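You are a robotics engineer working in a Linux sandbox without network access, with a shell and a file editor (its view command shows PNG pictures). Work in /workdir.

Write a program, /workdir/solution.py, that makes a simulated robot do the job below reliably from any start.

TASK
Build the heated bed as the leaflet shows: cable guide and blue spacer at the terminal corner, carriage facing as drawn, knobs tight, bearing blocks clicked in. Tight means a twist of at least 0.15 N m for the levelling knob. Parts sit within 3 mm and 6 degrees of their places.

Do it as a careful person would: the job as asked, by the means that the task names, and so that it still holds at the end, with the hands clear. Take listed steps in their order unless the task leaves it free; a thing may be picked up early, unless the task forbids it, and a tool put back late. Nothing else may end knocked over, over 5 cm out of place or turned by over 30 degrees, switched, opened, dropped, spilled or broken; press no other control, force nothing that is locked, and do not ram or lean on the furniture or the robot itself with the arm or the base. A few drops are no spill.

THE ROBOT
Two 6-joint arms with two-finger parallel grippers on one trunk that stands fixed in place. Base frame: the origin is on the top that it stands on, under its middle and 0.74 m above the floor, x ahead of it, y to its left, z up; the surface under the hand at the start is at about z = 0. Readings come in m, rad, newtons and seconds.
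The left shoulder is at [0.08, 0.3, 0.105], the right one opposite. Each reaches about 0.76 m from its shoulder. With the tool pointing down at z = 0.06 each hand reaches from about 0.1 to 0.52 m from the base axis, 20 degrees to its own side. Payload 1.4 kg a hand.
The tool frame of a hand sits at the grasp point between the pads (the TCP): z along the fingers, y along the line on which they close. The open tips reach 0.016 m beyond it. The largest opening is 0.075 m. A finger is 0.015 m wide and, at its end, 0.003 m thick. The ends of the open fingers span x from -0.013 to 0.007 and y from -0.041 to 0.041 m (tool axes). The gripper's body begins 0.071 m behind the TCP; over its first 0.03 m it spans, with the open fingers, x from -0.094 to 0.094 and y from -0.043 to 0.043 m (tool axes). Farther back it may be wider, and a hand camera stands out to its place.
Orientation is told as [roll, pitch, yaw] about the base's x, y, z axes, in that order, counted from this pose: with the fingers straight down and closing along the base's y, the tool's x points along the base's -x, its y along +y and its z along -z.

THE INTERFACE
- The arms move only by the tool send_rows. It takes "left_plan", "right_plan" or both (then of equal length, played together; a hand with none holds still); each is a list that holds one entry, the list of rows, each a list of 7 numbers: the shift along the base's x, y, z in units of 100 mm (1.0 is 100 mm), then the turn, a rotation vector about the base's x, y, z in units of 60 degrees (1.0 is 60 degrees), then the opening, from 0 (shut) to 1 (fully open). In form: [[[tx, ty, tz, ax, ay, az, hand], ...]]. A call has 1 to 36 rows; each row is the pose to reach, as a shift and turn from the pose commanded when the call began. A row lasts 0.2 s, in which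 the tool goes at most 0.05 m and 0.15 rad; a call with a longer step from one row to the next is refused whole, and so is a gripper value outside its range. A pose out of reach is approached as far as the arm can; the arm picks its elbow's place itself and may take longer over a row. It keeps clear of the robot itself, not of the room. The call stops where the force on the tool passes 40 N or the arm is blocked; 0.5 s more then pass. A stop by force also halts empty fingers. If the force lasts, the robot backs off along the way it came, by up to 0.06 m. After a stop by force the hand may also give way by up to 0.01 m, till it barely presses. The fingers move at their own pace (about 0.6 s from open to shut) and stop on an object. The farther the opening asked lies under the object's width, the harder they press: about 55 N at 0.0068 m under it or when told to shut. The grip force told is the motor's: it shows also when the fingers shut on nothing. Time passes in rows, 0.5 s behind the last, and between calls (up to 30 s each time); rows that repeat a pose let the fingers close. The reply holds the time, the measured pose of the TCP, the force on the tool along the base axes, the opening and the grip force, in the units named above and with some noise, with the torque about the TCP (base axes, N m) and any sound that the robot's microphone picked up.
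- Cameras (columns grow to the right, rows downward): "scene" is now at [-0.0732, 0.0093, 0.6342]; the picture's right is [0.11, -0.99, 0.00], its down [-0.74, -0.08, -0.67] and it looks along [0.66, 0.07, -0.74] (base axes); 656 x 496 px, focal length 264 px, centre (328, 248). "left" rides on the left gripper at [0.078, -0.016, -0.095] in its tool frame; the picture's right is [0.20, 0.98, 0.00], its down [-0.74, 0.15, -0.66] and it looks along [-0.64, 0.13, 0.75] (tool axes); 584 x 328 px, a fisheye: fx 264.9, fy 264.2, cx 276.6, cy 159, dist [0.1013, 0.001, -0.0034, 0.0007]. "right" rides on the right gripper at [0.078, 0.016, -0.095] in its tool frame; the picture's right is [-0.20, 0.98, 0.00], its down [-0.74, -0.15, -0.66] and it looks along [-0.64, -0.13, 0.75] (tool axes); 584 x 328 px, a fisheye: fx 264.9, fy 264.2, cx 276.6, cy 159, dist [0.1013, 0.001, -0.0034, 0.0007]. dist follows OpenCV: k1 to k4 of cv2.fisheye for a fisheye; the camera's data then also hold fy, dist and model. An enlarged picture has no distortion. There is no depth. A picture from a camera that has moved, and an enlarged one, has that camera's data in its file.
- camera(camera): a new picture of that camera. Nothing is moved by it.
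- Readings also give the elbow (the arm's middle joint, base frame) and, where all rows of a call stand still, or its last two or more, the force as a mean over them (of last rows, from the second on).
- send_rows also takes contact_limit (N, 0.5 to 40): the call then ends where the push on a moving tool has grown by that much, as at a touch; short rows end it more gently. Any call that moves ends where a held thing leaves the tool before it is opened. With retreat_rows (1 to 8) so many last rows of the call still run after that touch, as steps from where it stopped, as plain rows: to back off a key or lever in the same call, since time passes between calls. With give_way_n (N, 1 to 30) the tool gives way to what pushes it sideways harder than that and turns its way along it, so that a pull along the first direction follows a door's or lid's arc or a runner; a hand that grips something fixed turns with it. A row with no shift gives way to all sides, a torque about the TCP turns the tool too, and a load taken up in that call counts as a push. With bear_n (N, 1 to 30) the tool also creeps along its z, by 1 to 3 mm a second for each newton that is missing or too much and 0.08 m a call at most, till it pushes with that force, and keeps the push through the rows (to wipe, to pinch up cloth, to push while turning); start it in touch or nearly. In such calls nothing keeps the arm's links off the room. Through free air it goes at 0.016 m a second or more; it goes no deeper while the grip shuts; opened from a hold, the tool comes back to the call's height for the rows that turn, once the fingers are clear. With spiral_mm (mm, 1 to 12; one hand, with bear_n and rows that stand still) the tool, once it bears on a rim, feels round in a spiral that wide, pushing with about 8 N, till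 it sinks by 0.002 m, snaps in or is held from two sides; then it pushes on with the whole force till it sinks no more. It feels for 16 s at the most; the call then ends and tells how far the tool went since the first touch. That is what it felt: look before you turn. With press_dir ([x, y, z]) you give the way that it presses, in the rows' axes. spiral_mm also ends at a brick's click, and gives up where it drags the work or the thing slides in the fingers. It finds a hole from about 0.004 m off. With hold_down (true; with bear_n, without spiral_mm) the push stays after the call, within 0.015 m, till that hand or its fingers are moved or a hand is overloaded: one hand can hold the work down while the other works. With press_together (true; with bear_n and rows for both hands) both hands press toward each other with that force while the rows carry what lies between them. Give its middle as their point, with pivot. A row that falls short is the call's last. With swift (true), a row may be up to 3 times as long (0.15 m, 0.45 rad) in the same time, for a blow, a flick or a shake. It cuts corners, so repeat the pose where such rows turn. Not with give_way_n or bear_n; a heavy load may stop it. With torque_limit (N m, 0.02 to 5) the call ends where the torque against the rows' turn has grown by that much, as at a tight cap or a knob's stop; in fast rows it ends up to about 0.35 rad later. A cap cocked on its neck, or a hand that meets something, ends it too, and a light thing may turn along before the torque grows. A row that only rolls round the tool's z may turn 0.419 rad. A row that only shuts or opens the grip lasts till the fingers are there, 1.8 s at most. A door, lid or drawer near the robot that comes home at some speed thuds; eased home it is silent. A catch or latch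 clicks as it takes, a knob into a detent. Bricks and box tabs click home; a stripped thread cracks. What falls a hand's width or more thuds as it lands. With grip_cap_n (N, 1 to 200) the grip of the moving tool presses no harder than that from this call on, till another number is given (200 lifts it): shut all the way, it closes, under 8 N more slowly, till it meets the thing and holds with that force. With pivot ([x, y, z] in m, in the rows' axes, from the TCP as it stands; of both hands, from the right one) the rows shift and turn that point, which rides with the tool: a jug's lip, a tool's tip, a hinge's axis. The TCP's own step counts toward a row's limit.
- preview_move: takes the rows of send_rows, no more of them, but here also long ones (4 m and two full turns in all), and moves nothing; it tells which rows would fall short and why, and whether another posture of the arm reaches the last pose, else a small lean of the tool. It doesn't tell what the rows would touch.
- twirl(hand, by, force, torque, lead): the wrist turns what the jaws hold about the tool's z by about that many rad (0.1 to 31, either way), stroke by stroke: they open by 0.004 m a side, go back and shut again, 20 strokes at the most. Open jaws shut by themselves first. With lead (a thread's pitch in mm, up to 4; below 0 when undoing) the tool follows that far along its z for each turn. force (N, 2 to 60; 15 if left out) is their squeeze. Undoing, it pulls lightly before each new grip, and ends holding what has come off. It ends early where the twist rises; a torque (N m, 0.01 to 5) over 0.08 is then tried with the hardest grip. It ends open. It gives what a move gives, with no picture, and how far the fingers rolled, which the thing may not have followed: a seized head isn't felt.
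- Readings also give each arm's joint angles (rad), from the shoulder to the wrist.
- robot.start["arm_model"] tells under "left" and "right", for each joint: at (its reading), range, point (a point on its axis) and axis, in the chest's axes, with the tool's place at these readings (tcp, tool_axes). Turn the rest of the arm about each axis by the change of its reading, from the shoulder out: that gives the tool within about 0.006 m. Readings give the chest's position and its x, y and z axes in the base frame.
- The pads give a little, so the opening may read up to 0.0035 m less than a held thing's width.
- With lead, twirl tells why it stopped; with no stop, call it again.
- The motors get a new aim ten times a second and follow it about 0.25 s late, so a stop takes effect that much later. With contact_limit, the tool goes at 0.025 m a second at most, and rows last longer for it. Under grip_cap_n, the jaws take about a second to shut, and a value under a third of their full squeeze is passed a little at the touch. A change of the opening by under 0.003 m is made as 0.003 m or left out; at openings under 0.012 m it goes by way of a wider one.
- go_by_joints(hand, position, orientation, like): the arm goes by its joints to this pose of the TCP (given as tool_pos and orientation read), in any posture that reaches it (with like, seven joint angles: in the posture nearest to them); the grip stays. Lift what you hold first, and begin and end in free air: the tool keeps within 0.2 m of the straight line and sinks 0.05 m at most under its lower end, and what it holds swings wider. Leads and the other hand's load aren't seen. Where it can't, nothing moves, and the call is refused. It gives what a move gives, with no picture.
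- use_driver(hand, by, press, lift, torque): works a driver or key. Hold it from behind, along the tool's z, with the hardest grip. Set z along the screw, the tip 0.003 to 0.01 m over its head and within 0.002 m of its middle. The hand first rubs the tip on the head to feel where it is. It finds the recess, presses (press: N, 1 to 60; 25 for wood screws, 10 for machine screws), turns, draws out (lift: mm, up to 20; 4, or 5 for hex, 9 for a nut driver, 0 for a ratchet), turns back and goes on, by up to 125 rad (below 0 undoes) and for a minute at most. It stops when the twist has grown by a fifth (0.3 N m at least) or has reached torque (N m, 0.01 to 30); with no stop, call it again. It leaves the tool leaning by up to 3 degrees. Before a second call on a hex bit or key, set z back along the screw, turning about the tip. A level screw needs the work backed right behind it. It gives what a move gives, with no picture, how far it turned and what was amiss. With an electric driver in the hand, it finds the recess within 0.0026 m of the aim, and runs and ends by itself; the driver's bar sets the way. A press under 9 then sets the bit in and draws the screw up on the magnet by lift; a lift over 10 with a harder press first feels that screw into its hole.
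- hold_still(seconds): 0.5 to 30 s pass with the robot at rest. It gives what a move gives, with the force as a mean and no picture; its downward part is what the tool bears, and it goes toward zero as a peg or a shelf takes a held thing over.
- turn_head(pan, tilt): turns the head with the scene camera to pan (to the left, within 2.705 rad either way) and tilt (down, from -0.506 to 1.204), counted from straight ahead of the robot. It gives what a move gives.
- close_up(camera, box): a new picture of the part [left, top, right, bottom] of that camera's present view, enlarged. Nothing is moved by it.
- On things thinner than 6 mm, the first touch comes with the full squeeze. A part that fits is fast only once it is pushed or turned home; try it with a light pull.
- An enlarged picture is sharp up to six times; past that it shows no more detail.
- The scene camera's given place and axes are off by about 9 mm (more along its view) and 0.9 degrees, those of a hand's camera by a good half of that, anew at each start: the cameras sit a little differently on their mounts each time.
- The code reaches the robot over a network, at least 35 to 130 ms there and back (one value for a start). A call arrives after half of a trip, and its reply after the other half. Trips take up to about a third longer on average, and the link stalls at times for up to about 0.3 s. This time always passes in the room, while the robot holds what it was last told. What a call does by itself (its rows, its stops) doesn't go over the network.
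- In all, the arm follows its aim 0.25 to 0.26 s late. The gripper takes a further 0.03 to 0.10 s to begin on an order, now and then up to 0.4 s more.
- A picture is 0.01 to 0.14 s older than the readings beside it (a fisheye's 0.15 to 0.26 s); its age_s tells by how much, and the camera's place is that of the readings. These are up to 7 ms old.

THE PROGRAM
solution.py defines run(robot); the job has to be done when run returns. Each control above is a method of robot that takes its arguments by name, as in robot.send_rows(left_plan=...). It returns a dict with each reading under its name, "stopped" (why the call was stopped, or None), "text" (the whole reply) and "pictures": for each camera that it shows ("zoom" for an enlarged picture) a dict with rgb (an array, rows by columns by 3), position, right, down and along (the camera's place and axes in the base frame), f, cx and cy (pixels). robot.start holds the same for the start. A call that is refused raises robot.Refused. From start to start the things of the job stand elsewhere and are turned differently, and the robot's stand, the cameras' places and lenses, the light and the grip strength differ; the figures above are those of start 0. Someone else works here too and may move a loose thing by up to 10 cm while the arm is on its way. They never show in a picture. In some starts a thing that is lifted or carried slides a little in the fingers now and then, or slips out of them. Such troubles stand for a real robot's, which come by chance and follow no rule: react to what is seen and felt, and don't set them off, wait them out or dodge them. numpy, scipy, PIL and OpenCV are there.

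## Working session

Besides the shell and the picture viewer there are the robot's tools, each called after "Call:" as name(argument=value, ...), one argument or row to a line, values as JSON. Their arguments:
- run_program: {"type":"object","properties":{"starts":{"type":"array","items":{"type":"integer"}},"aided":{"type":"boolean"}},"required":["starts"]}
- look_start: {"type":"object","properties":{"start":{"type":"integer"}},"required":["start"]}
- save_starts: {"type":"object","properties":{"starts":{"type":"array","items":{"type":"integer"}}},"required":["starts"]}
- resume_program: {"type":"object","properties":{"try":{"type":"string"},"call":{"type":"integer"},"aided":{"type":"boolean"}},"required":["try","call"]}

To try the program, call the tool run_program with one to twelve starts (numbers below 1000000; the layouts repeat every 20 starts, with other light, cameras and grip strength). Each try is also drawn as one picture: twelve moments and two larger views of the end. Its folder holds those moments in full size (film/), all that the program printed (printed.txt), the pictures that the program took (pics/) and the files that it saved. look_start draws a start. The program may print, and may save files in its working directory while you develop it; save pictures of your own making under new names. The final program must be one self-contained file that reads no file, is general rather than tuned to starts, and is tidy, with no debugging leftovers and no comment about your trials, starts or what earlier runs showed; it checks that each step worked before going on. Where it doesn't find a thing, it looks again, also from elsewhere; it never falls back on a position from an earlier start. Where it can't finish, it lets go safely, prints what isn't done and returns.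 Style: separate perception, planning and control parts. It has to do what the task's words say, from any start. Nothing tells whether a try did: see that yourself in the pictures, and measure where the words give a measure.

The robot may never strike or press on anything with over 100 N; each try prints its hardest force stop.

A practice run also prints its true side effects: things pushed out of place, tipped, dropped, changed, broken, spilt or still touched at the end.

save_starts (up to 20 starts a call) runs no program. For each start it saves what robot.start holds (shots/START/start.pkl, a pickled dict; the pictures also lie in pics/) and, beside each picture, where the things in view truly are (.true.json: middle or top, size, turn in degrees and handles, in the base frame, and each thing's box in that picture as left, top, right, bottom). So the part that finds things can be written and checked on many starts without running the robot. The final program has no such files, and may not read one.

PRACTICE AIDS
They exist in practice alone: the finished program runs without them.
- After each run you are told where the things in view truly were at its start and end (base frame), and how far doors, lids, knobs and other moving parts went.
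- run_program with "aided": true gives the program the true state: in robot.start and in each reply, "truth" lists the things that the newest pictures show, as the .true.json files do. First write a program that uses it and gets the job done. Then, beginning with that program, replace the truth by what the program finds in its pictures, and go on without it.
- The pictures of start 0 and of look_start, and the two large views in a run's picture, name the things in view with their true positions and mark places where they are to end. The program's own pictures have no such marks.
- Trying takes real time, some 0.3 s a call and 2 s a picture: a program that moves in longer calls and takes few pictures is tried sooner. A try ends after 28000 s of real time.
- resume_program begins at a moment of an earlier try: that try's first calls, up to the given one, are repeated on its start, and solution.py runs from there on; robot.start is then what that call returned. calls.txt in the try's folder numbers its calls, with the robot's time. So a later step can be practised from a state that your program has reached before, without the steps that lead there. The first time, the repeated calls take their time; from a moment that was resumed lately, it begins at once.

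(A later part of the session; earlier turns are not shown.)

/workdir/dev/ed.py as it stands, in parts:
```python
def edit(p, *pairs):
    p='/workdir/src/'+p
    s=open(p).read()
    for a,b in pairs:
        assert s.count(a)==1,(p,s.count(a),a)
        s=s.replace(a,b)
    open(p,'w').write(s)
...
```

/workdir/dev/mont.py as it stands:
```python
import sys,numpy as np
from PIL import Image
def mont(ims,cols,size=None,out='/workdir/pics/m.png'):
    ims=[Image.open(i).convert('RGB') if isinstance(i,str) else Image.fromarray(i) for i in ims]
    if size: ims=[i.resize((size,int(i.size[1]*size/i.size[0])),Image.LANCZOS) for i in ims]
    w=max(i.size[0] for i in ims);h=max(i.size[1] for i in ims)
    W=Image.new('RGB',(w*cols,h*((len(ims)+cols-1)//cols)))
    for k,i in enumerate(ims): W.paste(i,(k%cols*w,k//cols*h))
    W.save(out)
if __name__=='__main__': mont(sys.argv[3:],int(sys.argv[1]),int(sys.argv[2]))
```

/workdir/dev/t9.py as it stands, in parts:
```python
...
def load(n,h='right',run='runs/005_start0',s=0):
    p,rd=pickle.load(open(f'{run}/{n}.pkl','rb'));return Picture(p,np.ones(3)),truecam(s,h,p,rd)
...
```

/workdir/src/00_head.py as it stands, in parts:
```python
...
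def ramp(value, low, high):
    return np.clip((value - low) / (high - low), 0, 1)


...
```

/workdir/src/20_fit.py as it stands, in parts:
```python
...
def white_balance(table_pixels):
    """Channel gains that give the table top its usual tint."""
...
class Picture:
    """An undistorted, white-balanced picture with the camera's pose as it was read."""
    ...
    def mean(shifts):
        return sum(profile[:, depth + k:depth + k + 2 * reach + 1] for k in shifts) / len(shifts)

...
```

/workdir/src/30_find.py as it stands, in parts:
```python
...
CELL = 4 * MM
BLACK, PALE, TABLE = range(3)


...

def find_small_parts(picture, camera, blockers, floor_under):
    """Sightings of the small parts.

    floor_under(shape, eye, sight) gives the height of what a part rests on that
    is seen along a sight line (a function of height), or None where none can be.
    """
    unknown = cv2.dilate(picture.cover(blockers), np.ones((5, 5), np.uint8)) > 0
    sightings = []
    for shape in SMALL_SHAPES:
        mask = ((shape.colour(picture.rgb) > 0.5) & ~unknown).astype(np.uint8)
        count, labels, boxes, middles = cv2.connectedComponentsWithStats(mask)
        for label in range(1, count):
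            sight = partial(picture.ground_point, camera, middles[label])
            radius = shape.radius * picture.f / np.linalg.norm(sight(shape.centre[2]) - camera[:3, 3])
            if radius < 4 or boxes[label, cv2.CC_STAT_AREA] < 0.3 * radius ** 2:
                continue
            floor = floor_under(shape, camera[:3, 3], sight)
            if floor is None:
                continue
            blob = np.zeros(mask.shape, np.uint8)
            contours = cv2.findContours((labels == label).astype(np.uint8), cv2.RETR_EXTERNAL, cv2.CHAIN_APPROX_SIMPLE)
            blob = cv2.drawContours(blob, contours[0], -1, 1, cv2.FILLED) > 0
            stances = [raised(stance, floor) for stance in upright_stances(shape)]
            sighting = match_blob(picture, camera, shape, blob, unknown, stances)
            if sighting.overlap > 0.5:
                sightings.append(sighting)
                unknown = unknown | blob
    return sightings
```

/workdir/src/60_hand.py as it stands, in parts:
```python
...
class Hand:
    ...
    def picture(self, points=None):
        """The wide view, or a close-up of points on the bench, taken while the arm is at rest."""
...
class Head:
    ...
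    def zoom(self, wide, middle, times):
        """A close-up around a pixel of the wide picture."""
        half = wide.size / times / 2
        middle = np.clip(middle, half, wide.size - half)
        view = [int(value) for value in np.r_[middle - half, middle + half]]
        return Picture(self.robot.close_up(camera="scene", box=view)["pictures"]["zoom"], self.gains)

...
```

View /workdir/pics/m.png

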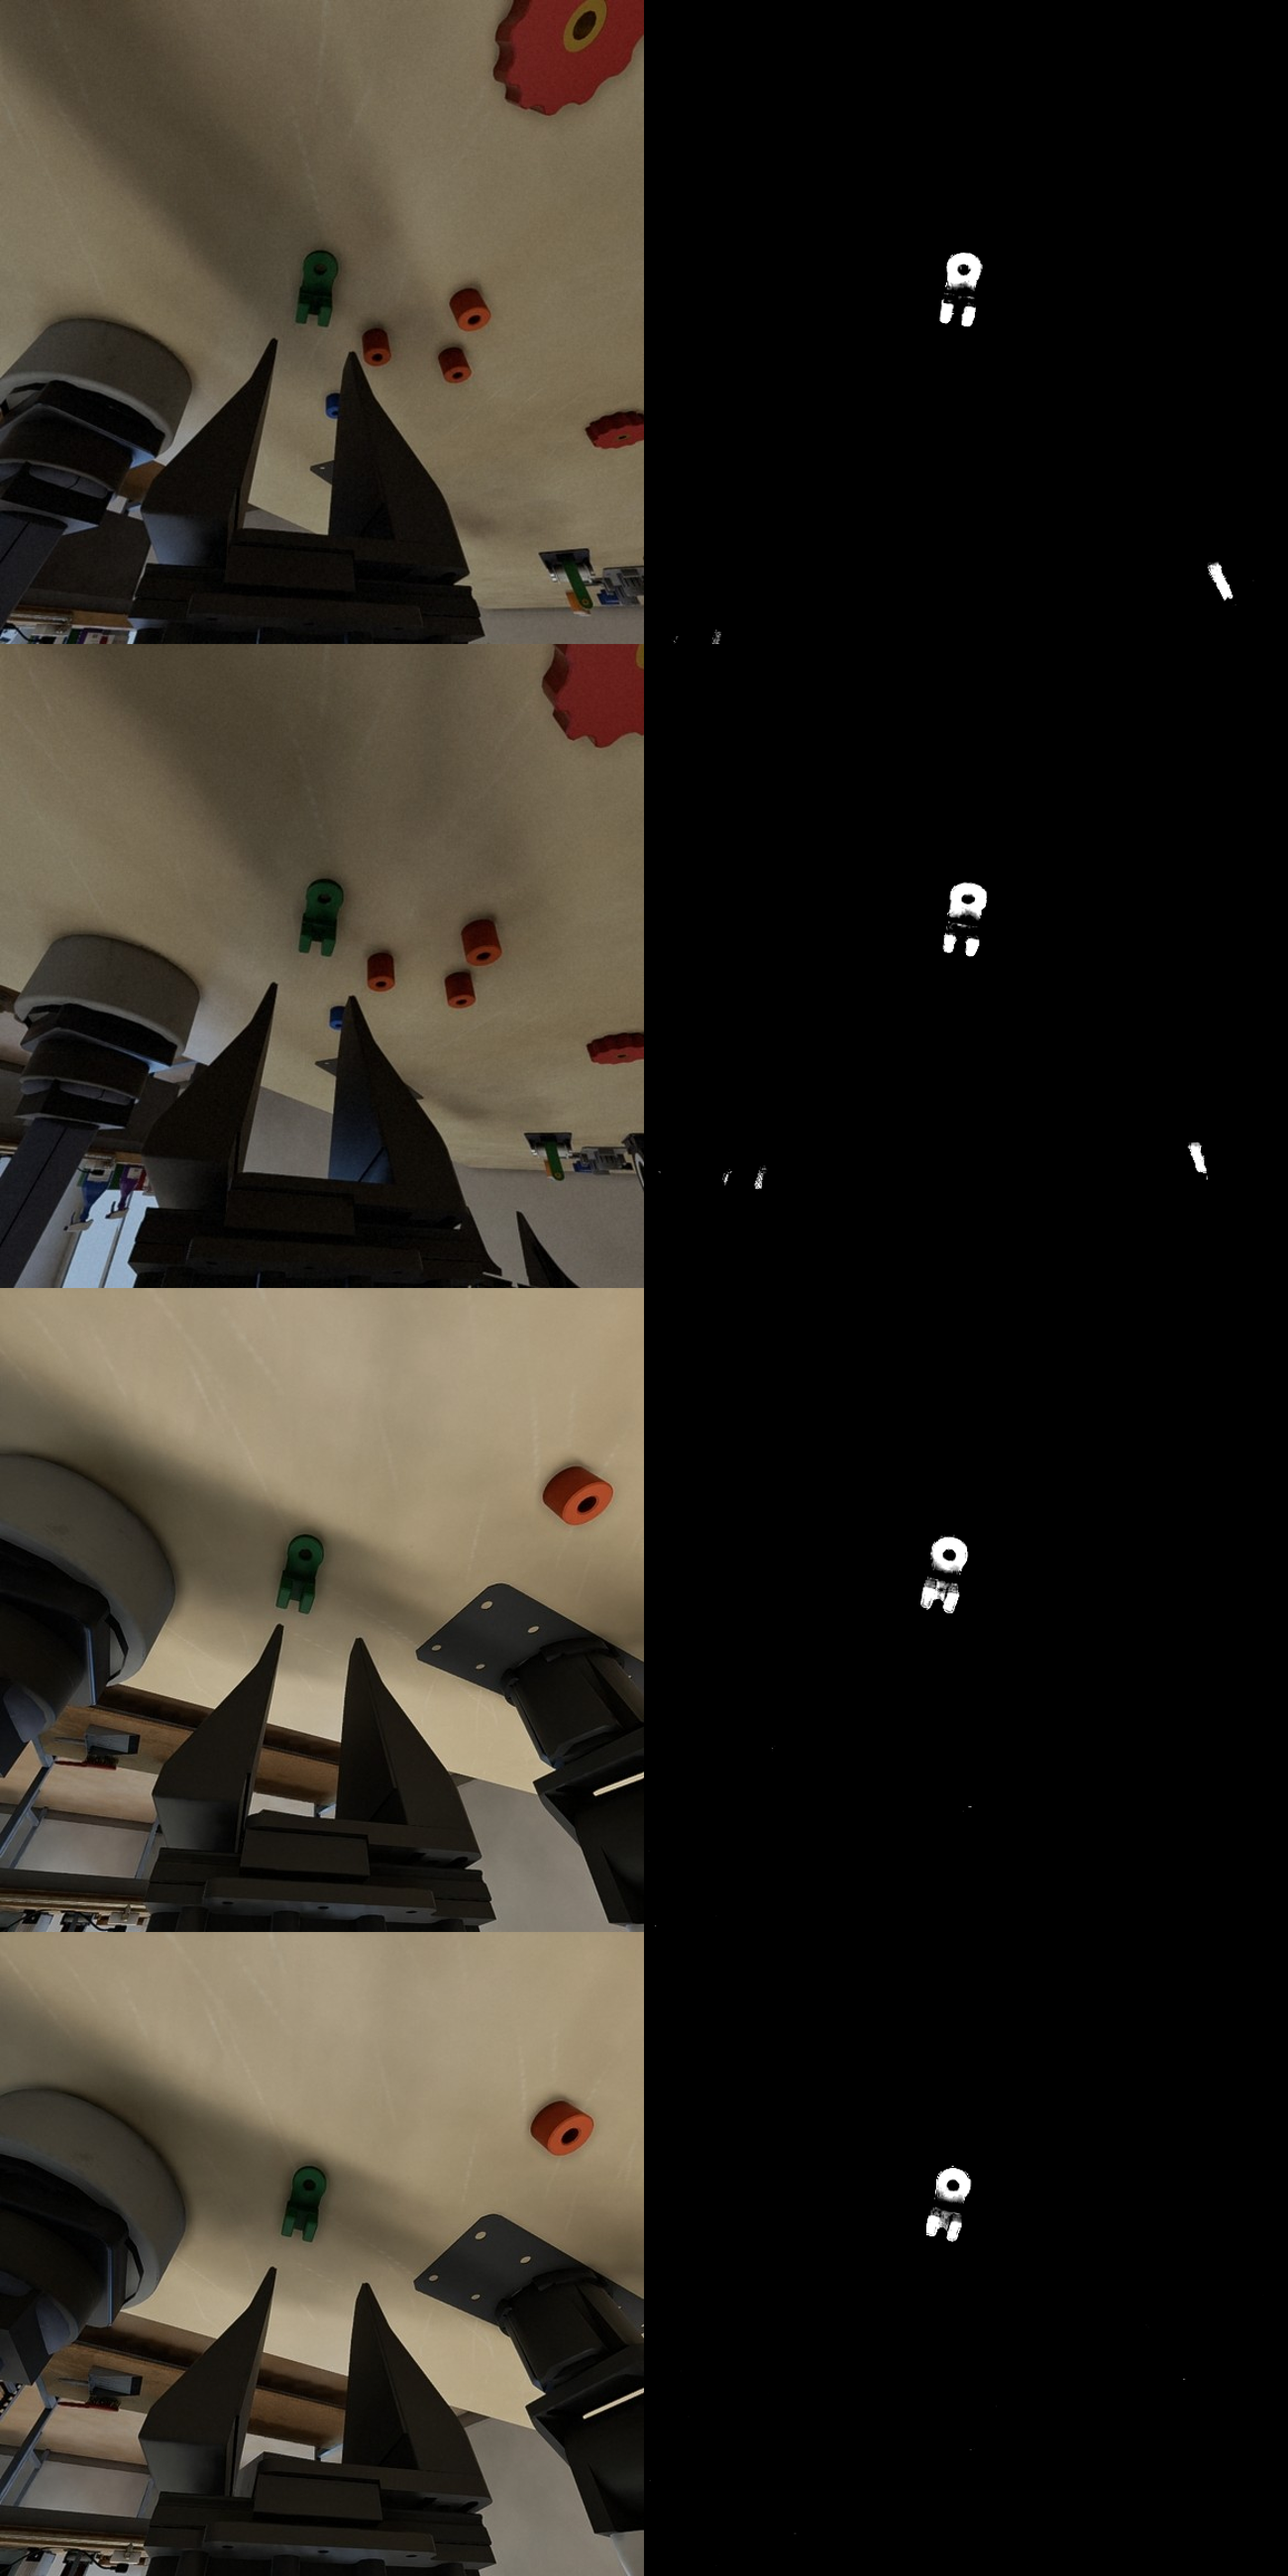

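```bash
cd /workdir && cat > dev/t21.py <<'E'
import sys; sys.path.insert(0,'/workdir/dev')
from lib import *
from PIL import Image
d='/workdir/runs/043_start122/'
st=pickle.load(open(d+'ck_start.pkl','rb'))
g=white_balance(st['pictures']['left']['rgb'][:120,150:420]);print(g)
rgb=np.array(Image.open(d+'pics/054_zoom.png').convert('RGB'))*g
print(rgb.shape)
for y in range(244,296,4): print(y,[tuple(int(v) for v in rgb[y,x]) for x in (272,277,282,287,292,297)])
for y,x in ((420,200),(450,380),(520,300),(400,60)): print(rgb[y:y+10,x:x+10].mean((0,1)),rgb[y:y+10,x:x+10].std((0,1)))
E
python3 dev/t21.py; cat dev/t17.py
```

```text
[0.94 1.   1.05]
(584, 584, 3)
244 [(106, 94, 75), (99, 89, 68), (94, 83, 64), (94, 83, 63), (91, 80, 62), (87, 79, 58)]
248 [(102, 90, 69), (98, 88, 66), (93, 81, 63), (91, 80, 59), (87, 77, 58), (87, 77, 57)]
252 [(98, 86, 68), (102, 89, 69), (95, 82, 63), (90, 79, 60), (85, 75, 55), (84, 75, 57)]
256 [(101, 88, 69), (94, 81, 61), (93, 80, 60), (88, 76, 57), (87, 77, 56), (88, 77, 58)]
260 [(97, 86, 66), (97, 86, 64), (93, 83, 62), (89, 78, 58), (89, 78, 58), (89, 79, 59)]
264 [(101, 89, 68), (96, 84, 66), (94, 81, 63), (92, 81, 61), (88, 77, 57), (86, 77, 58)]
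268 [(98, 87, 66), (98, 86, 67), (93, 81, 63), (92, 81, 61), (89, 78, 59), (88, 77, 58)]
272 [(101, 88, 68), (99, 86, 66), (96, 84, 64), (91, 79, 58), (89, 78, 59), (87, 75, 56)]
276 [(100, 89, 68), (102, 89, 68), (99, 86, 66), (94, 84, 64), (92, 80, 62), (92, 81, 61)]
280 [(101, 88, 66), (100, 87, 66), (99, 88, 67), (95, 83, 61), (96, 84, 64), (92, 81, 59)]
284 [(103, 91, 69), (101, 89, 66), (100, 87, 67), (97, 86, 63), (94, 82, 61), (97, 85, 63)]
288 [(89, 77, 56), (92, 78, 58), (92, 80, 59), (90, 77, 58), (91, 79, 58), (98, 85, 64)]
292 [(30, 19, 7), (44, 37, 23), (53, 45, 29), (61, 50, 35), (72, 62, 46), (87, 73, 54)]
[17.06 15.2  13.26] [1.76 1.68 2.42]
[36.59 33.84 29.88] [44.72 43.3  37.25]
[26.29 19.95 15.29] [3.   2.79 3.42]
[131.02 126.9  120.32] [11.59 11.96 11.95]
# regression of small-part fits: old paint against the one in src
import lib
from lib import *
def oldpaint(hue, spread, saturation):
    def likeness(rgb):
        red, green, blue = rgb[..., 0], rgb[..., 1], rgb[..., 2]
        top = np.maximum(np.maximum(red, green), blue)
        strength = (top - np.minimum(np.minimum(red, green), blue)) / (top + 4)
        angle = np.arctan2(3 ** 0.5 * (green - blue), 2 * red - green - blue) / DEG
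        return (ramp(strength, saturation - 0.07, saturation + 0.07) * ramp(top, 15, 30) * ramp(spread - abs(wrap(angle - hue, 360)), -3, 3))
    return likeness
OLD={KNOB:oldpaint(-2,13,.33),TALL_SPACER:oldpaint(17,11,.47),BLOCK:oldpaint(46,14,.52),GUIDE:oldpaint(133,51,.3),SHORT_SPACER:oldpaint(222,25,.47)}
for run in sys.argv[1:]:
    res={}
    for k,r in enumerate(fits_of(run)):
        sh=r['shape']
        if sh not in OLD or (sh in(KNOB,BLOCK) and k%5): continue
        new=sh.colour;a=refit(r);sh.colour=OLD[sh];b=refit(r);sh.colour=new
        d=motion_vector(invert(b.pose)@a.pose)
        res.setdefault(sh.name,[]).append((b.support,a.support,np.linalg.norm(d[:3])/MM,r['tag']))
    for n,v in res.items():
        v=np.array(v);good=v[:,0]>.7
        print(run,n,len(v),'old %.2f/%.2f new %.2f/%.2f'%(v[:,0].mean(),v[:,0].min(),v[:,1].mean(),v[:,1].min()),'shift',np.percentile(v[good,2],[50,100]) if good.any() else '', 'worse',v[v[:,1]<v[:,0]-.08][:,[3,0,1]].round(2).tolist())
```

```bash
cd /workdir && sed -i 's/054_zoom/056_zoom/' dev/t21.py && python3 dev/t21.py
```

```text
[0.94 1.   1.05]
(584, 584, 3)
244 [(107, 94, 74), (105, 92, 71), (96, 83, 63), (96, 84, 63), (93, 81, 62), (92, 81, 60)]
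248 [(103, 91, 69), (102, 90, 68), (100, 88, 69), (95, 82, 63), (88, 78, 59), (89, 78, 60)]
252 [(105, 92, 73), (99, 88, 66), (95, 83, 62), (94, 81, 61), (92, 79, 59), (91, 79, 59)]
256 [(104, 92, 71), (103, 90, 71), (98, 86, 63), (92, 83, 61), (90, 78, 58), (92, 80, 62)]
260 [(104, 91, 71), (99, 86, 67), (94, 83, 61), (92, 81, 60), (94, 81, 63), (92, 80, 62)]
264 [(105, 94, 71), (101, 89, 68), (99, 88, 67), (100, 87, 69), (92, 79, 58), (92, 81, 62)]
268 [(105, 92, 71), (102, 89, 67), (98, 88, 66), (95, 84, 62), (93, 83, 62), (94, 83, 63)]
272 [(105, 94, 70), (103, 90, 69), (93, 83, 62), (95, 83, 63), (93, 81, 62), (92, 81, 62)]
276 [(105, 93, 69), (106, 93, 72), (101, 87, 67), (98, 86, 64), (93, 81, 61), (96, 84, 62)]
280 [(108, 96, 71), (108, 95, 72), (104, 92, 69), (98, 87, 63), (103, 90, 70), (97, 85, 63)]
284 [(110, 96, 72), (108, 93, 71), (105, 91, 70), (101, 88, 66), (99, 85, 64), (102, 88, 67)]
288 [(94, 82, 60), (97, 85, 64), (94, 81, 60), (92, 79, 59), (97, 85, 64), (96, 83, 63)]
292 [(34, 24, 13), (47, 37, 24), (58, 48, 33), (61, 51, 38), (76, 64, 46), (91, 78, 59)]
[18.87 16.71 14.74] [1.47 1.62 2.19]
[39.1  36.65 32.11] [46.27 44.5  38.4 ]
[27.87 21.09 16.02] [3.2  3.   3.58]
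[136.66 132.68 125.5 ] [12.34 12.65 12.6 ]
```

```bash
cd /workdir && cat >> dev/lib.py <<'E'
def rawof(run,tag):
    """the raw zoom picture (balanced) behind a debug picture"""
    from PIL import Image
    d=glob.glob('/workdir/runs/%s*'%run)[0];a=np.array(Image.open(glob.glob(d+'/d%03d_*'%tag)[0])).astype('f4')
    best=None
    for j in sorted(glob.glob(d+'/pics/*zoom.png')):
        im=Image.open(j)
        if im.size!=a.shape[1::-1]: continue
        b=np.array(im.convert('RGB')).astype('f4');g=a.mean((0,1))/b.mean((0,1));e=abs(a[::4,::4]-b[::4,::4]*g).mean()
        if best is None or e<best[0]: best=(e,j,g,b)
        if e<1.5: break
    return Picture(dict(json.load(open(best[1][:-3]+'json')),rgb=best[3]),best[2])
E
cat > dev/t21.py <<'E'
import sys; sys.path.insert(0,'/workdir/dev')
from lib import *
rgb=rawof('043_start122',21).rgb
for y in range(250,290,4): print(y,[tuple(int(v) for v in rgb[y,x]) for x in (272,277,282,287,292,297)])
E
python3 dev/t21.py
```

```text
250 [(62, 58, 43), (12, 35, 17), (14, 36, 17), (11, 30, 13), (14, 33, 18), (15, 37, 18)]
254 [(62, 57, 43), (13, 34, 16), (14, 36, 19), (14, 32, 16), (14, 35, 15), (16, 38, 19)]
258 [(61, 58, 46), (10, 29, 12), (8, 25, 12), (0, 17, 2), (1, 19, 5), (10, 28, 11)]
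262 [(9, 14, 2), (6, 19, 7), (4, 16, 7), (2, 12, 4), (0, 12, 5), (5, 18, 7)]
266 [(10, 20, 7), (5, 15, 8), (0, 5, 0), (0, 7, 3), (0, 3, 1), (0, 6, 0)]
270 [(5, 14, 3), (0, 5, 0), (3, 10, 4), (5, 15, 8), (2, 11, 2), (7, 21, 8)]
274 [(1, 17, 3), (1, 15, 3), (2, 5, 2), (1, 5, 3), (1, 11, 3), (1, 12, 2)]
278 [(14, 39, 18), (17, 43, 23), (1, 6, 1), (0, 1, 0), (17, 33, 20), (6, 22, 7)]
282 [(14, 41, 21), (15, 42, 22), (4, 13, 5), (6, 13, 7), (26, 48, 30), (22, 48, 25)]
286 [(19, 45, 25), (14, 34, 14), (70, 64, 51), (58, 57, 46), (22, 50, 28), (22, 45, 24)]
```

```bash
cd /workdir && grep -n "held" runs/043_start122/log.txt; awk '/CHECKPOINT trouble 240/{f=1} f' runs/043_start122/log.txt | grep -v "tile\|preview" | cut -c1-230 | sed -n 1,90p
```

```text
266:CHECKPOINT held cable guide calls 273 time 291.60 real 438
CHECKPOINT trouble 240 calls 240 time 262.10 real 404
   .241 t263.2 l n1 lag[-0.1 -0.3  0.1  0.2 -0.2  0. ] at[147.1 -16.6  63.3] y-134.8 F[-0.7  0.7 -0.5] w31.8/0 Tz0.02   
   .242 t264.3 l n1 lag[-0.3 -0.3 -0.   0.2 -0.3  0. ] at[147.  -16.2  63. ] y-134.8 F[ 0.4 -0.2  0.1] w37.8/0 Tz0.01   
   .243 t265.1 l n1 lag[-0.2 -0.8 -1.2  1.1 -0.3  0.1] at[146.7 -15.3  73.1] y-134.9 F[ 0.6  1.7 -3.7] w37.8/0 Tz-0.04   
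  parts d094 [('kn', '[263.2 22.3 0.0 | 0.0 0.0]'), ('kn', '[287.9 -264.5 0.0 | 15.0 0.0]'), ('or', '[213.2 -65.6 0.0 | 0.0 0.0]'), ('or', '[158.2 -64.6 0.0 | 0.0 0.0]'), ('or', '[193.7 -110.0 0.0 | 0.0 0.0]'), ('bl', '[103.1 -109
   .246 t271.4 l n26 lag[-0.4 -0.6  0.3  0.8  0.4  0.3] at[134.6 507.3 151.5] y70.1 F[2.7 3.3 3.5] w37.8/0 Tz-0.08   
bed d095 [286.5 198.2 -0.0 | -98.9 0.0] 0.99
leg cable guide right -90 8.00 [158.8 -2.0 -0.0 | 135.0 0.0] relay [160.0 8.5 0.0 | 180.0 0.0] 0.86 0.88
   .260 t283.6 r n18 lag[ 0.1  0.8 -0.  -0.5  0.8  0.1] at[141.6 -17.9  74.9] y45.0 F[-0.3 -1.4  0.6] w31.8/0 Tz0.07   
   .261 t284.6 r n2 lag[-0.4  0.8  0.1 -0.4  0.7 -0.6] at[142.2 -17.   60.6] y45.0 F[-1.2  1.1  1.2] w31.8/0 Tz-0.01   
  parts d101 [('kn', '[365.6 -127.2 0.0 | 0.0 0.0]'), ('kn', '[337.0 -65.2 0.0 | 15.0 0.0]'), ('be', '[460.5 -114.3 0.0 | 90.0 0.0]'), ('be', '[530.9 -84.9 0.0 | 90.0 0.0]'), ('ca', '[159.4 -0.7 0.0 | 135.0 0.0]'), ('or', '[160.9 
  fit cable guide ['d102'] [159.4 -0.7 0.0 | 135.0 0.0] -> [159.1 -0.7 -1.2 | 137.0 0.2] 0.99 159 [0.02 0.09 0.1 ]
  fit cable guide ['d103'] [161.1 -3.1 0.0 | 115.0 0.0] -> [159.1 -0.7 -1.2 | 137.0 0.2] 0.99 159 [0.02 0.09 0.1 ]
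  fit cable guide ['d104'] [157.0 1.0 0.0 | 155.0 0.0] -> [159.1 -0.7 -1.2 | 137.0 0.2] 0.99 159 [0.02 0.09 0.1 ]
  fit cable guide ['d105'] [147.4 -12.7 0.0 | -45.0 0.0] -> [143.4 -17.9 8.2 | -39.5 0.1] 0.25 62 [0.05 0.17 0.28]
   .265 t285.9 r n1 lag[-0.4  0.6  0.  -0.2  0.4 -0.5] at[144.6 -16.1  36.8] y47.0 F[-0.1 -0.6  2.5] w31.8/0 Tz-0.03   
   .266 t286.7 r n1 lag[-0.4  0.5  0.4 -0.4  0.3  0.3] at[145.2 -15.4  29. ] y47.0 F[1.  3.3 1.9] w31.8/0 Tz0.09   
   .267 t287.5 r n1 lag[ 0.2  0.7  0.3 -0.3 -0.1  0.1] at[144.  -15.4  21.8] y47.0 F[ 0.6 -0.7  2.7] w31.8/0 Tz-0.02   
   .268 t288.2 r n1 lag[ 0.1 -0.2  0.3  0.6  0.5 -0.3] at[144.2 -16.2  22.5] y47.1 F[1.7 1.3 0.9] w31.8/0 Tz-0.02   
   .269 t289.0 r n1 lag[ 0.2  0.5  0.4 -0.2  0.5  0. ] at[144.7 -15.6  20.3] y46.9 F[-2.  -3.   0.7] w31.8/0 Tz-0.04   
  fit cable guide ['d106'] [159.1 -0.7 -1.2 | 137.0 0.0] -> [158.4 -1.5 -3.1 | 137.4 0.5] 0.84 146 [0.02 0.11 0.09]
   .272 t290.8 r n1 lag[ 0.1  0.3  0.4 -0.2  0.4 -0.1] at[144.6 -15.8  19. ] y46.7 F[-0.6 -0.9  0.7] w17.4/20 Tz0.00 {'grip_cap_n': 20}  
   .273 t291.6 r n1 lag[-0.3 -1.  -0.9  0.6  0.3 -0.4] at[144.2 -17.5  34.4] y46.7 F[-0.4  0.6 -4. ] w17.8/0 Tz-0.04   
CHECKPOINT held cable guide calls 273 time 291.60 real 438
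   .274 t293.8 r n8 lag[ 0.2  0.7  0.3 -0.4 -0.6 -0.4] at[161.3 -10.3  49.6] y89.2 F[0.3 0.6 1.4] w17.4/20 Tz-0.04   
   .275 t294.8 r n2 lag[ 0.3  0.6  0.6 -0.9 -0.5  0.4] at[160.8 -11.2  34.8] y89.2 F[0.  0.4 1.6] w17.4/20 Tz-0.01   
  fit cable guide ['d107'] [159.9 8.4 12.9 | -180.0 0.3] -> [159.9 8.4 12.9 | -180.0 0.3] 0.00 0 [1.  1.  0.7]
  fit cable guide ['d108'] [159.9 8.4 12.9 | -180.0 0.3] -> [159.8 9.3 15.0 | 179.1 0.3] 0.93 75 [0.07 0.33 0.28]
  fit cable guide ['d109'] [159.9 8.4 8.9 | -180.0 0.3] -> [159.6 7.4 6.1 | 178.0 0.6] 0.21 21 [0.32 1.82 1.66]
  in tool [-16.7 0.2 24.6 | 89.3 171.8] -> [-17.9 0.4 22.6 | 90.3 171.9] [ 0.13 -0.9   2.09 -0.12 -0.07 -0.98]
   .278 t295.8 r n1 lag[ 0.2 -0.5  0.5 -0.7  0.4 -0.3] at[160.8 -12.3  31.6] y90.4 F[0.6 0.6 0.7] w17.4/20 Tz-0.06   
   .279 t296.6 r n1 lag[ 0.3  0.6  0.9 -0.8  0.6  0.6] at[161.4 -10.7  29.7] y90.4 F[ 0.8 -0.5  2.4] w17.4/20 Tz0.03   
   .280 t297.4 r n1 lag[ 0.3  0.3  0.5 -0.6  0.5  0.3] at[160.4 -13.   25.3] y90.2 F[ 0.4 -1.1  1.8] w17.4/19 Tz0.03   
   .281 t298.1 r n1 lag[ 0.3  0.3  0.8 -0.9  0.5  0.3] at[160.6 -11.8  21.9] y90.3 F[ 0.6 -0.3  1.3] w17.4/19 Tz0.04   
   .282 t298.9 r n1 lag[ 0.2 -0.4  0.7 -0.7  0.6  0.3] at[160.7 -11.3  19.2] y90.3 F[1.6 2.7 1.6] w17.4/19 Tz0.02   
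   .283 t299.7 r n1 lag[ 0.1  0.8  0.9 -0.9  0.5  0.2] at[160.3 -11.3  18.7] y90.3 F[ 0.4 -1.6  5.3] w17.4/19 Tz0.06   
   .284 t300.5 r n1 lag[-0.1  0.2  0.  -0.2 -0.  -0.1] at[160.5 -10.8  19.1] y90.3 F[-0.5 -1.7  1.2] w17.4/20 Tz-0.02   
   .285 t301.4 r n1 lag[-0.1  0.2 -0.  -0.2 -0.1 -0.1] at[160.5 -10.9  19. ] y90.3 F[-0.1 -0.7  0.2] w24.4/0 Tz0.01   
   .286 t302.2 r n1 lag[-0.3 -1.3 -0.6  0.7 -0.1 -0.4] at[160.6 -10.7  36.9] y90.3 F[-0.5 -1.4 -3.4] w24.4/0 Tz0.01   
   .287 t303.0 r n1 lag[-0.3 -1.1 -0.4  0.7 -0.5 -0.4] at[160.9  -9.7  41.4] y90.3 F[ 0.5  0.1 -1.9] w24.4/0 Tz-0.03   
   .288 t308.7 r n21 lag[-0.  -0.3 -0.9  0.7  0.6  0.5] at[ 133.7 -506.5  148.5] y-70.1 F[ 0.   0.8 -2.4] w24.4/0 Tz0.03   
leg cable guide left 90 8.00 [159.9 9.6 0.0 | -180.0 0.0]  [383.6 269.1 4.0 | -98.9 0.0] 0.89 0.20
   .290 t313.5 l n20 lag[ 0.   0.9 -1.4 -0.  -0.5 -0.5] at[158.6  -6.8  75.5] y-90.0 F[-1.9  7.  -3. ] w31.8/0 Tz0.05   
   .291 t314.4 l n2 lag[ 0.   0.8 -0.  -0.3  0.4  0.2] at[159.7  -8.3  62.3] y-90.0 F[0.7 0.3 2.4] w31.8/0 Tz0.02   
  parts d110 [('kn', '[265.3 23.8 0.0 | 0.0 0.0]'), ('kn', '[338.8 -69.2 0.0 | 15.0 0.0]'), ('kn', '[369.4 -133.1 0.0 | 0.0 0.0]'), ('be', '[466.8 -118.7 0.0 | 90.0 0.0]'), ('or', '[159.5 -65.0 0.0 | 0.0 0.0]'), ('or', '[214.6 -64
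TROUBLE install the cable guide is not where it was 
CHECKPOINT trouble 294 calls 294 time 314.40 real 459
   .295 t315.6 l n1 lag[-0.  -0.1 -0.3  0.2 -0.   0.1] at[158.4  -9.5  62.8] y-90.0 F[ 0.2 -0.3  0.4] w31.8/0 Tz-0.04   
   .296 t316.6 l n1 lag[-0.  -0.1 -0.3  0.2 -0.   0.1] at[158.4  -9.5  62.8] y-90.0 F[ 1.1  0.3 -0.6] w37.8/0 Tz-0.03   
   .297 t317.4 l n1 lag[-0.  -0.8 -1.   0.7 -0.1  0.1] at[158.   -8.7  74.2] y-90.0 F[ 2.3 -4.3  0.6] w37.8/0 Tz-0.08   
  parts d111 [('kn', '[265.9 23.4 0.0 | 0.0 0.0]'), ('kn', '[339.8 -70.2 0.0 | 15.0 0.0]'), ('kn', '[370.5 -134.2 0.0 | 0.0 0.0]'), ('be', '[356.8 9.8 0.0 | 60.0 0.0]'), ('be', '[469.3 -120.2 0.0 | 90.0 0.0]'), ('or', '[159.7 -66.
   .300 t322.4 l n20 lag[ 0.1 -0.9  0.6  0.8  0.5  0.5] at[133.9 510.4 151.6] y70.3 F[ 1.1 -0.7 -0.3] w37.8/0 Tz-0.01   
CHECKPOINT end calls 300 time 322.40 real 465
```

```bash
cd /workdir/dev && python3 - <<'E'
from ed import *
edit('../src/10_models.py',("""        strength = (top - np.minimum(np.minimum(red, green), blue)) / (top + 4)
""","""        chroma = top - np.minimum(np.minimum(red, green), blue)
        strength = chroma / (top + 4)
"""),("ramp(strength, saturation - 0.07, saturation + 0.07) * ramp(top, 15, 30)","ramp(strength, saturation - 0.07, saturation + 0.07) * ramp(chroma, 5, 10)"))
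edit('../src/30_find.py',("""        mask = ((shape.colour(picture.rgb) > 0.5) & ~unknown).astype(np.uint8)
""","""        mask = (coloured(picture, shape) & ~unknown).astype(np.uint8)
"""),("""def find_small_parts(""",'''def coloured(picture, shape):
    """The pixels of a shape's colour, and the gaps between them that are too dark to have any."""
    mask = shape.colour(picture.rgb) > 0.5
    bridged = cv2.morphologyEx(mask.astype(np.uint8), cv2.MORPH_CLOSE, np.ones((13, 13), np.uint8))
    return mask | (bridged > 0) & (picture.rgb.max(-1) < 24)


def find_small_parts('''),("BLACK, PALE, TABLE = range(3)\n",""))
E
cat ed.py; cd ..; grep -v "^   \.\|misfits\|preview\|tile" runs/043_start123/log.txt | cut -c1-230 | sed -n 16,70p
```

```text
def edit(p, *pairs):
    p='/workdir/src/'+p
    s=open(p).read()
    for a,b in pairs:
        assert s.count(a)==1,(p,s.count(a),a)
        s=s.replace(a,b)
    open(p,'w').write(s)
def between(p,a,b,new):
    p='/workdir/src/'+p
    s=open(p).read();assert s.count(a)==1,(s.count(a),a);i=s.index(a);j=s.index(b,i+1) if b else len(s)
    open(p,'w').write(s[:i]+new+s[j:])
leg cable guide right -90 -24.00 [246.4 -216.8 -0.0 | 120.0 0.0]  [383.2 88.5 4.0 | -106.0 0.0] -0.30 -1.74
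  parts d018 [('kn', '[313.3 -334.4 0.0 | 15.0 0.0]'), ('ca', '[244.6 -217.4 0.0 | 120.0 0.0]'), ('or', '[148.9 -214.7 0.0 | 0.0 0.0]'), ('or', '[141.2 -171.9 0.0 | 0.0 0.0]'), ('or', '[328.2 -165.1 0.0 | 0.0 0.0]'), ('bl', '[244.
  fit cable guide ['d019'] [244.6 -217.4 0.0 | 120.0 0.0] -> [244.9 -217.9 -1.9 | 118.4 0.6] 0.89 153 [0.02 0.05 0.17]
  fit cable guide ['d020'] [245.6 -220.1 0.0 | 100.0 0.0] -> [244.8 -217.9 -1.8 | 118.4 0.5] 0.89 154 [0.02 0.05 0.17]
  fit cable guide ['d021'] [242.7 -215.1 0.0 | 140.0 0.0] -> [244.9 -217.9 -2.0 | 118.3 0.6] 0.89 153 [0.02 0.05 0.17]
  fit cable guide ['d022'] [229.9 -225.9 0.0 | -60.0 0.0] -> [231.8 -228.5 -7.2 | -45.2 0.1] 0.26 47 [0.06 0.05 0.24]
  fit cable guide ['d023'] [244.8 -217.9 -1.8 | 118.4 0.0] -> [246.6 -217.7 -3.8 | 118.4 1.3] 0.74 154 [0.03 0.03 0.09]
CHECKPOINT held cable guide calls 57 time 67.80 real 127
  fit cable guide ['d024'] [383.3 87.9 44.4 | -105.9 0.1] -> [383.4 88.6 43.6 | -105.7 1.9] 0.80 87 [0.04 0.02 0.11]
  in tool [-21.9 0.0 16.0 | 89.8 155.2] -> [-22.3 -0.7 16.8 | 89.5 153.5] [-0.71 -0.03 -0.84 -1.71 -0.54  0.15]
  fit heated bed ['d025'] [278.0 30.3 0.0 | -106.0 0.0] -> [278.5 30.4 0.6 | -106.1 0.3] 0.89 117 [0.11 0.12 0.46]
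  fit heated bed ['d026', 'd027'] [278.5 30.4 0.6 | -106.1 0.3] -> [279.1 30.6 1.6 | -106.2 0.6] 0.87 283 [0.03 0.05 0.13]
  fit cable guide ['d028'] [385.0 89.7 44.8 | -106.1 0.5] -> [385.0 89.6 44.9 | -106.1 0.4] 0.86 95 [0.03 0.02 0.09]
  in tool [-22.3 -0.7 16.8 | 89.5 153.5] -> [-22.2 -0.6 16.7 | 89.5 153.4] [ 0.05  0.02  0.06 -0.12 -0.06 -0.03]
  fit heated bed ['d029'] [279.1 30.6 0.0 | -106.2 0.0] -> [278.5 30.0 0.6 | -106.0 0.2] 0.97 114 [0.25 0.21 1.02]
  fit heated bed ['d030', 'd031'] [278.5 30.0 0.6 | -106.0 0.2] -> [278.5 30.3 0.1 | -106.0 0.1] 0.90 273 [0.05 0.08 0.2 ]
  centred [ -0.6    0.55 -32.39]
  down [ -0.98   0.86 -26.5    0.11   0.52  -0.02]
  fit heated bed ['d032'] [278.5 30.3 0.0 | -106.0 0.0] -> [278.4 29.9 0.6 | -106.1 0.4] 0.90 233 [0.14 0.07 0.3 ]
  fit heated bed ['d033', 'd034'] [278.4 29.9 0.6 | -106.1 0.4] -> [278.8 30.2 0.9 | -106.2 0.5] 0.88 392 [0.04 0.04 0.1 ]
  fit cable guide ['d035'] [384.1 88.2 5.5 | -106.2 0.5] -> [385.5 91.7 7.0 | -118.6 0.5] 0.24 20 [0.22 0.37 1.7 ]
  fit cable guide ['d036'] [384.0 88.2 8.5 | -106.2 0.5] -> [385.9 91.3 10.0 | -112.3 8.1] 0.24 21 [0.1  0.57 3.72]
  fit cable guide ['d037'] [384.0 88.2 8.5 | -131.2 0.5] -> [387.1 88.4 9.1 | -154.8 3.9] 0.16 13 [0.19 0.84 3.34]
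  fit cable guide ['d038'] [384.0 88.2 8.5 | -81.2 0.5] -> [386.1 89.2 6.7 | -99.1 0.7] 0.17 15 [0.72 0.71 3.73]
  fit cable guide ['d039'] [383.9 88.2 22.0 | -106.2 0.5] -> [386.8 88.9 20.5 | -115.6 4.0] 0.24 22 [0.24 0.87 3.62]
  fit cable guide ['d040'] [383.9 88.2 22.0 | -131.2 0.5] -> [386.9 88.9 20.5 | -116.3 4.4] 0.20 22 [0.26 0.95 3.59]
  fit cable guide ['d041'] [383.9 88.2 22.0 | -81.2 0.5] -> [385.3 87.7 19.5 | -60.4 0.7] 0.08 9 [0.4 0.2 1.3]
  fit cable guide ['d042'] [383.8 88.3 35.5 | -106.2 0.5] -> [386.8 87.0 32.2 | -113.4 10.1] 0.16 16 [0.06 1.11 3.67]
  fit cable guide ['d043'] [383.8 88.3 35.5 | -131.2 0.5] -> [381.3 90.2 36.5 | -118.3 6.3] 0.14 14 [0.14 0.68 3.88]
  fit cable guide ['d044'] [383.8 88.3 35.5 | -81.2 0.5] -> [386.3 84.9 28.9 | -55.8 0.9] 0.09 10 [0.78 0.32 2.22]
  seat cable guide [ -3.77   0.46   1.45  -0.38   0.54 -12.42] 0.24
TROUBLE install the cable guide is not seen in its place 
CHECKPOINT trouble 87 calls 87 time 91.90 real 169
  parts d045 []
  fit heated bed ['d046'] [278.8 30.2 0.0 | -106.2 0.0] -> [278.5 30.7 -0.2 | -105.9 0.2] 0.97 264 [0.14 0.12 0.47]
  fit heated bed ['d047', 'd048'] [278.5 30.7 -0.2 | -105.9 0.2] -> [278.6 30.8 -0.5 | -106.0 0.2] 0.96 543 [0.06 0.06 0.22]
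  fit cable guide ['d049'] [383.7 89.1 4.0 | -106.0 0.2] -> [383.5 90.0 3.0 | -98.3 1.2] 0.12 17 [0.17 0.8  1.19]
  fit cable guide ['d050'] [383.7 89.1 7.0 | -106.0 0.2] -> [375.1 89.9 13.8 | -99.8 5.1] 0.23 38 [0.1  0.23 0.63]
  fit cable guide ['d051'] [383.7 89.1 7.0 | -131.0 0.2] -> [380.0 90.0 7.4 | -110.6 2.3] 0.11 15 [0.32 1.63 2.57]
  fit cable guide ['d052'] [383.7 89.1 7.0 | -81.0 0.2] -> [380.7 86.9 7.3 | -79.1 1.5] 0.12 17 [0.29 1.56 2.01]
  fit cable guide ['d053'] [383.7 89.1 20.5 | -106.0 0.2] -> [386.6 87.8 15.1 | -106.2 1.2] 0.24 36 [0.1  0.26 0.54]
  fit cable guide ['d054'] [383.7 89.1 20.5 | -131.0 0.2] -> [386.6 87.8 14.9 | -107.9 1.6] 0.23 35 [0.11 0.25 0.53]
  fit cable guide ['d055'] [383.7 89.1 20.5 | -81.0 0.2] -> [387.0 87.9 13.8 | -84.8 0.4] 0.21 31 [0.07 0.23 0.48]
  fit cable guide ['d056'] [383.6 89.0 34.0 | -106.0 0.2] -> [385.8 87.8 17.4 | -105.6 4.9] 0.25 37 [0.14 0.32 0.62]
  fit cable guide ['d057'] [383.6 89.0 34.0 | -131.0 0.2] -> [382.9 88.6 29.8 | -106.6 2.4] 0.12 19 [0.14 0.36 0.6 ]
  fit cable guide ['d058'] [383.6 89.0 34.0 | -81.0 0.2] -> [384.4 88.2 23.0 | -94.6 2.4] 0.13 22 [0.1  0.35 0.69]
  seat cable guide [ 0.67  2.47 13.35 -0.78 -5.03  0.4 ] 0.25
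TROUBLE install no hand reaches the place of the cable guide 
CHECKPOINT trouble 103 calls 103 time 113.60 real 197
TROUBLE install no hand reaches the place of the cable guide 
CHECKPOINT trouble 103 calls 103 time 113.60 real 197
bed d063 [278.0 30.3 0.0 | -106.0 0.0] 0.98
TROUBLE install no hand reaches the place of the cable guide 
CHECKPOINT trouble 110 calls 110 time 113.60 real 207
TROUBLE install no hand reaches the place of the cable guide 
```

```bash
cd /workdir && awk '/held cable guide/{f=1} /trouble 103/{f=0} f' runs/043_start123/log.txt | grep "^   \.\|centred\|down" | cut -c1-150; cd runs/043_start123 && python3 ../../dev/mont.py 3 430 d028* d031* d033* d035* d047* d049*
```

```text
   .58 t72.6 r n19 lag[ 0.2  0.8 -0.8 -0.3  0.6 -0.8] at[396.4  84.4  84.1] y163.8 F[ -4.4 -10.4  -2.1] w17.0/16 Tz-0.07   
   .59 t73.6 r n2 lag[ 0.1 -0.3 -1.4  0.6  0.4 -0.4] at[395.   82.5  67.9] y164.2 F[ 2.9  3.8 -0.6] w17.0/17 Tz-0.05   
   .63 t75.3 r n2 lag[ 0.3 -0.9  0.2 -0.6  0.9  0.3] at[395.7  83.8  69.7] y164.0 F[3.  5.  0.7] w17.0/16 Tz0.04   
   .67 t76.8 r n1 lag[ 0.2 -0.7  0.5 -0.9 -0.3 -0.5] at[394.8  84.6  67.3] y164.2 F[3.  8.5 1.8] w17.0/17 Tz-0.03   
   .68 t77.7 r n1 lag[-0.4  1.  -0.2 -0.1 -0.3 -0.4] at[394.9  84.9  62.4] y164.3 F[0.1 2.6 1.8] w17.0/16 Tz-0.03   
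   .69 t78.5 r n1 lag[-0.4  1.  -1.2  0.9 -0.2  0.3] at[394.6  84.4  62.9] y164.3 F[-4.8 -9.7 -2.3] w17.0/16 Tz0.05   
   .70 t79.3 r n1 lag[-0.4  0.7 -0.1 -0.5  0.5  0.1] at[395.1  83.8  60.7] y164.1 F[ -5.2 -10.   -1.4] w17.0/16 Tz0.02   
   .71 t80.2 r n1 lag[-0.2 -0.9 -0.4 -0.1 -0.3 -0.1] at[396.   83.6  59.6] y164.4 F[ 0.   0.4 -1. ] w17.0/16 Tz-0.07   
   .72 t81.0 r n1 lag[ 0.2 -0.7 -1.5  1.2 -0.2  0.4] at[395.8  83.6  61.3] y164.3 F[ 3.9  5.9 -0.9] w17.0/16 Tz0.05   
  centred [ -0.6    0.55 -32.39]
   .73 t81.9 r n1 lag[ 0.2  0.7 -0.2 -0.1  0.5  0.3] at[395.8  84.5  61.2] y164.2 F[-3.4 -9.1 -0.8] w17.0/16 Tz0.05   
   .74 t82.8 r n1 lag[ 0.1  0.8 -0.   0.  -0.4  0.2] at[395.5  85.3  61. ] y164.1 F[2.1 3.1 0.9] w17.0/16 Tz0.02   
   .75 t83.6 r n1 lag[-0.3  0.7  0.   0.6 -0.4 -0.6] at[394.8  83.9  59.1] y164.1 F[0.4 1.3 2. ] w17.0/16 Tz-0.05   
   .76 t84.4 r n1 lag[-0.3 -0.6 -0.3  0.  -0.3 -0.5] at[395.5  84.8  58.6] y164.2 F[1.4 3.8 0. ] w17.0/16 Tz-0.05   
   .77 t85.3 r n1 lag[-0.3  0.7 -0.1  0.7  0.2 -0.5] at[396.1  84.   58.7] y164.1 F[0.6 2.2 0.1] w17.0/16 Tz-0.06   
   .78 t86.1 r n1 lag[-0.3  0.4  0.3 -0.5 -0.4 -0.6] at[395.8  84.5  56.5] y164.1 F[1.6 5.9 4. ] w17.0/16 Tz-0.02   
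   .79 t87.2 r n1 lag[-0.3 -1.   0.5 -0.7 -0.5 -0.4] at[395.5  84.   56.3] y164.3 F[-1.6 -2.3 -1. ] w17.0/16 Tz-0.03   
   .80 t88.0 r n1 lag[-0.3 -0.6  0.8 -1.1 -0.5  0.3] at[395.5  84.1  56.6] y164.3 F[2.7 6.3 1.4] w17.0/17 Tz0.03   
   .81 t88.8 r n1 lag[-0.5  1.   0.7 -1.2 -1.2  0.2] at[396.1  83.3  55.4] y164.2 F[0.7 5.3 6.3] w17.0/16 Tz0.08   
  down [ -0.98   0.86 -26.5    0.11   0.52  -0.02]
   .82 t89.8 r n1 lag[-0.3  0.3 -1.2  0.7  0.  -0.1] at[395.5  83.6  56.6] y164.3 F[3.5 9.4 1.5] w17.0/16 Tz-0.01   
   .83 t90.8 r n1 lag[-0.2  0.1 -1.   0.5  0.1 -0.1] at[395.7  83.9  56.3] y164.3 F[-0.3 -1.9 -0.1] w24.0/0 Tz-0.01   
   .84 t91.9 r n2 lag[-0.2  0.8 -1.9  1.6  0.  -0.1] at[395.6  84.3  92.6] y164.3 F[-0.5 -3.4 -1.1] w24.0/0 Tz0.02   
   .88 t93.8 r n1 lag[-0.1  0.2 -0.6  0.3  0.2 -0.3] at[396.2  85.3  97.5] y164.3 F[2.5 5.3 1.9] w24.0/0 Tz-0.04   
   .89 t94.6 r n1 lag[-0.2  0.2 -0.7  0.3  0.2 -0.3] at[396.1  85.1  97.2] y164.3 F[ 0.5 -1.8 -1.9] w30.1/0 Tz-0.02   
   .92 t102.5 r n30 lag[-0.3 -0.7  0.8  0.3 -0.8  0.5] at[ 136.1 -512.6  156. ] y-69.8 F[ 2.2 -1.9  3.5] w30.1/0 Tz-0.02   
   .93 t107.0 l n19 lag[ 0.1  1.3 -1.3 -0.2  0.5  0.3] at[399.3  84.2  91.3] y-16.2 F[-2.2  0.7 -0.1] w25.6/0 Tz-0.03   
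   .94 t108.0 l n2 lag[-0.   1.  -0.  -0.5 -0.5  0.3] at[400.   83.2  74.2] y-16.3 F[-0.4 -0.2  0.8] w25.6/0 Tz-0.02   
   .97 t113.6 l n19 lag[-0.5 -0.4  0.4  0.5 -0.6 -0.6] at[135.3 506.8 152. ] y70.0 F[ 0.2 -1.  -1.9] w25.6/0 Tz-0.04   
```

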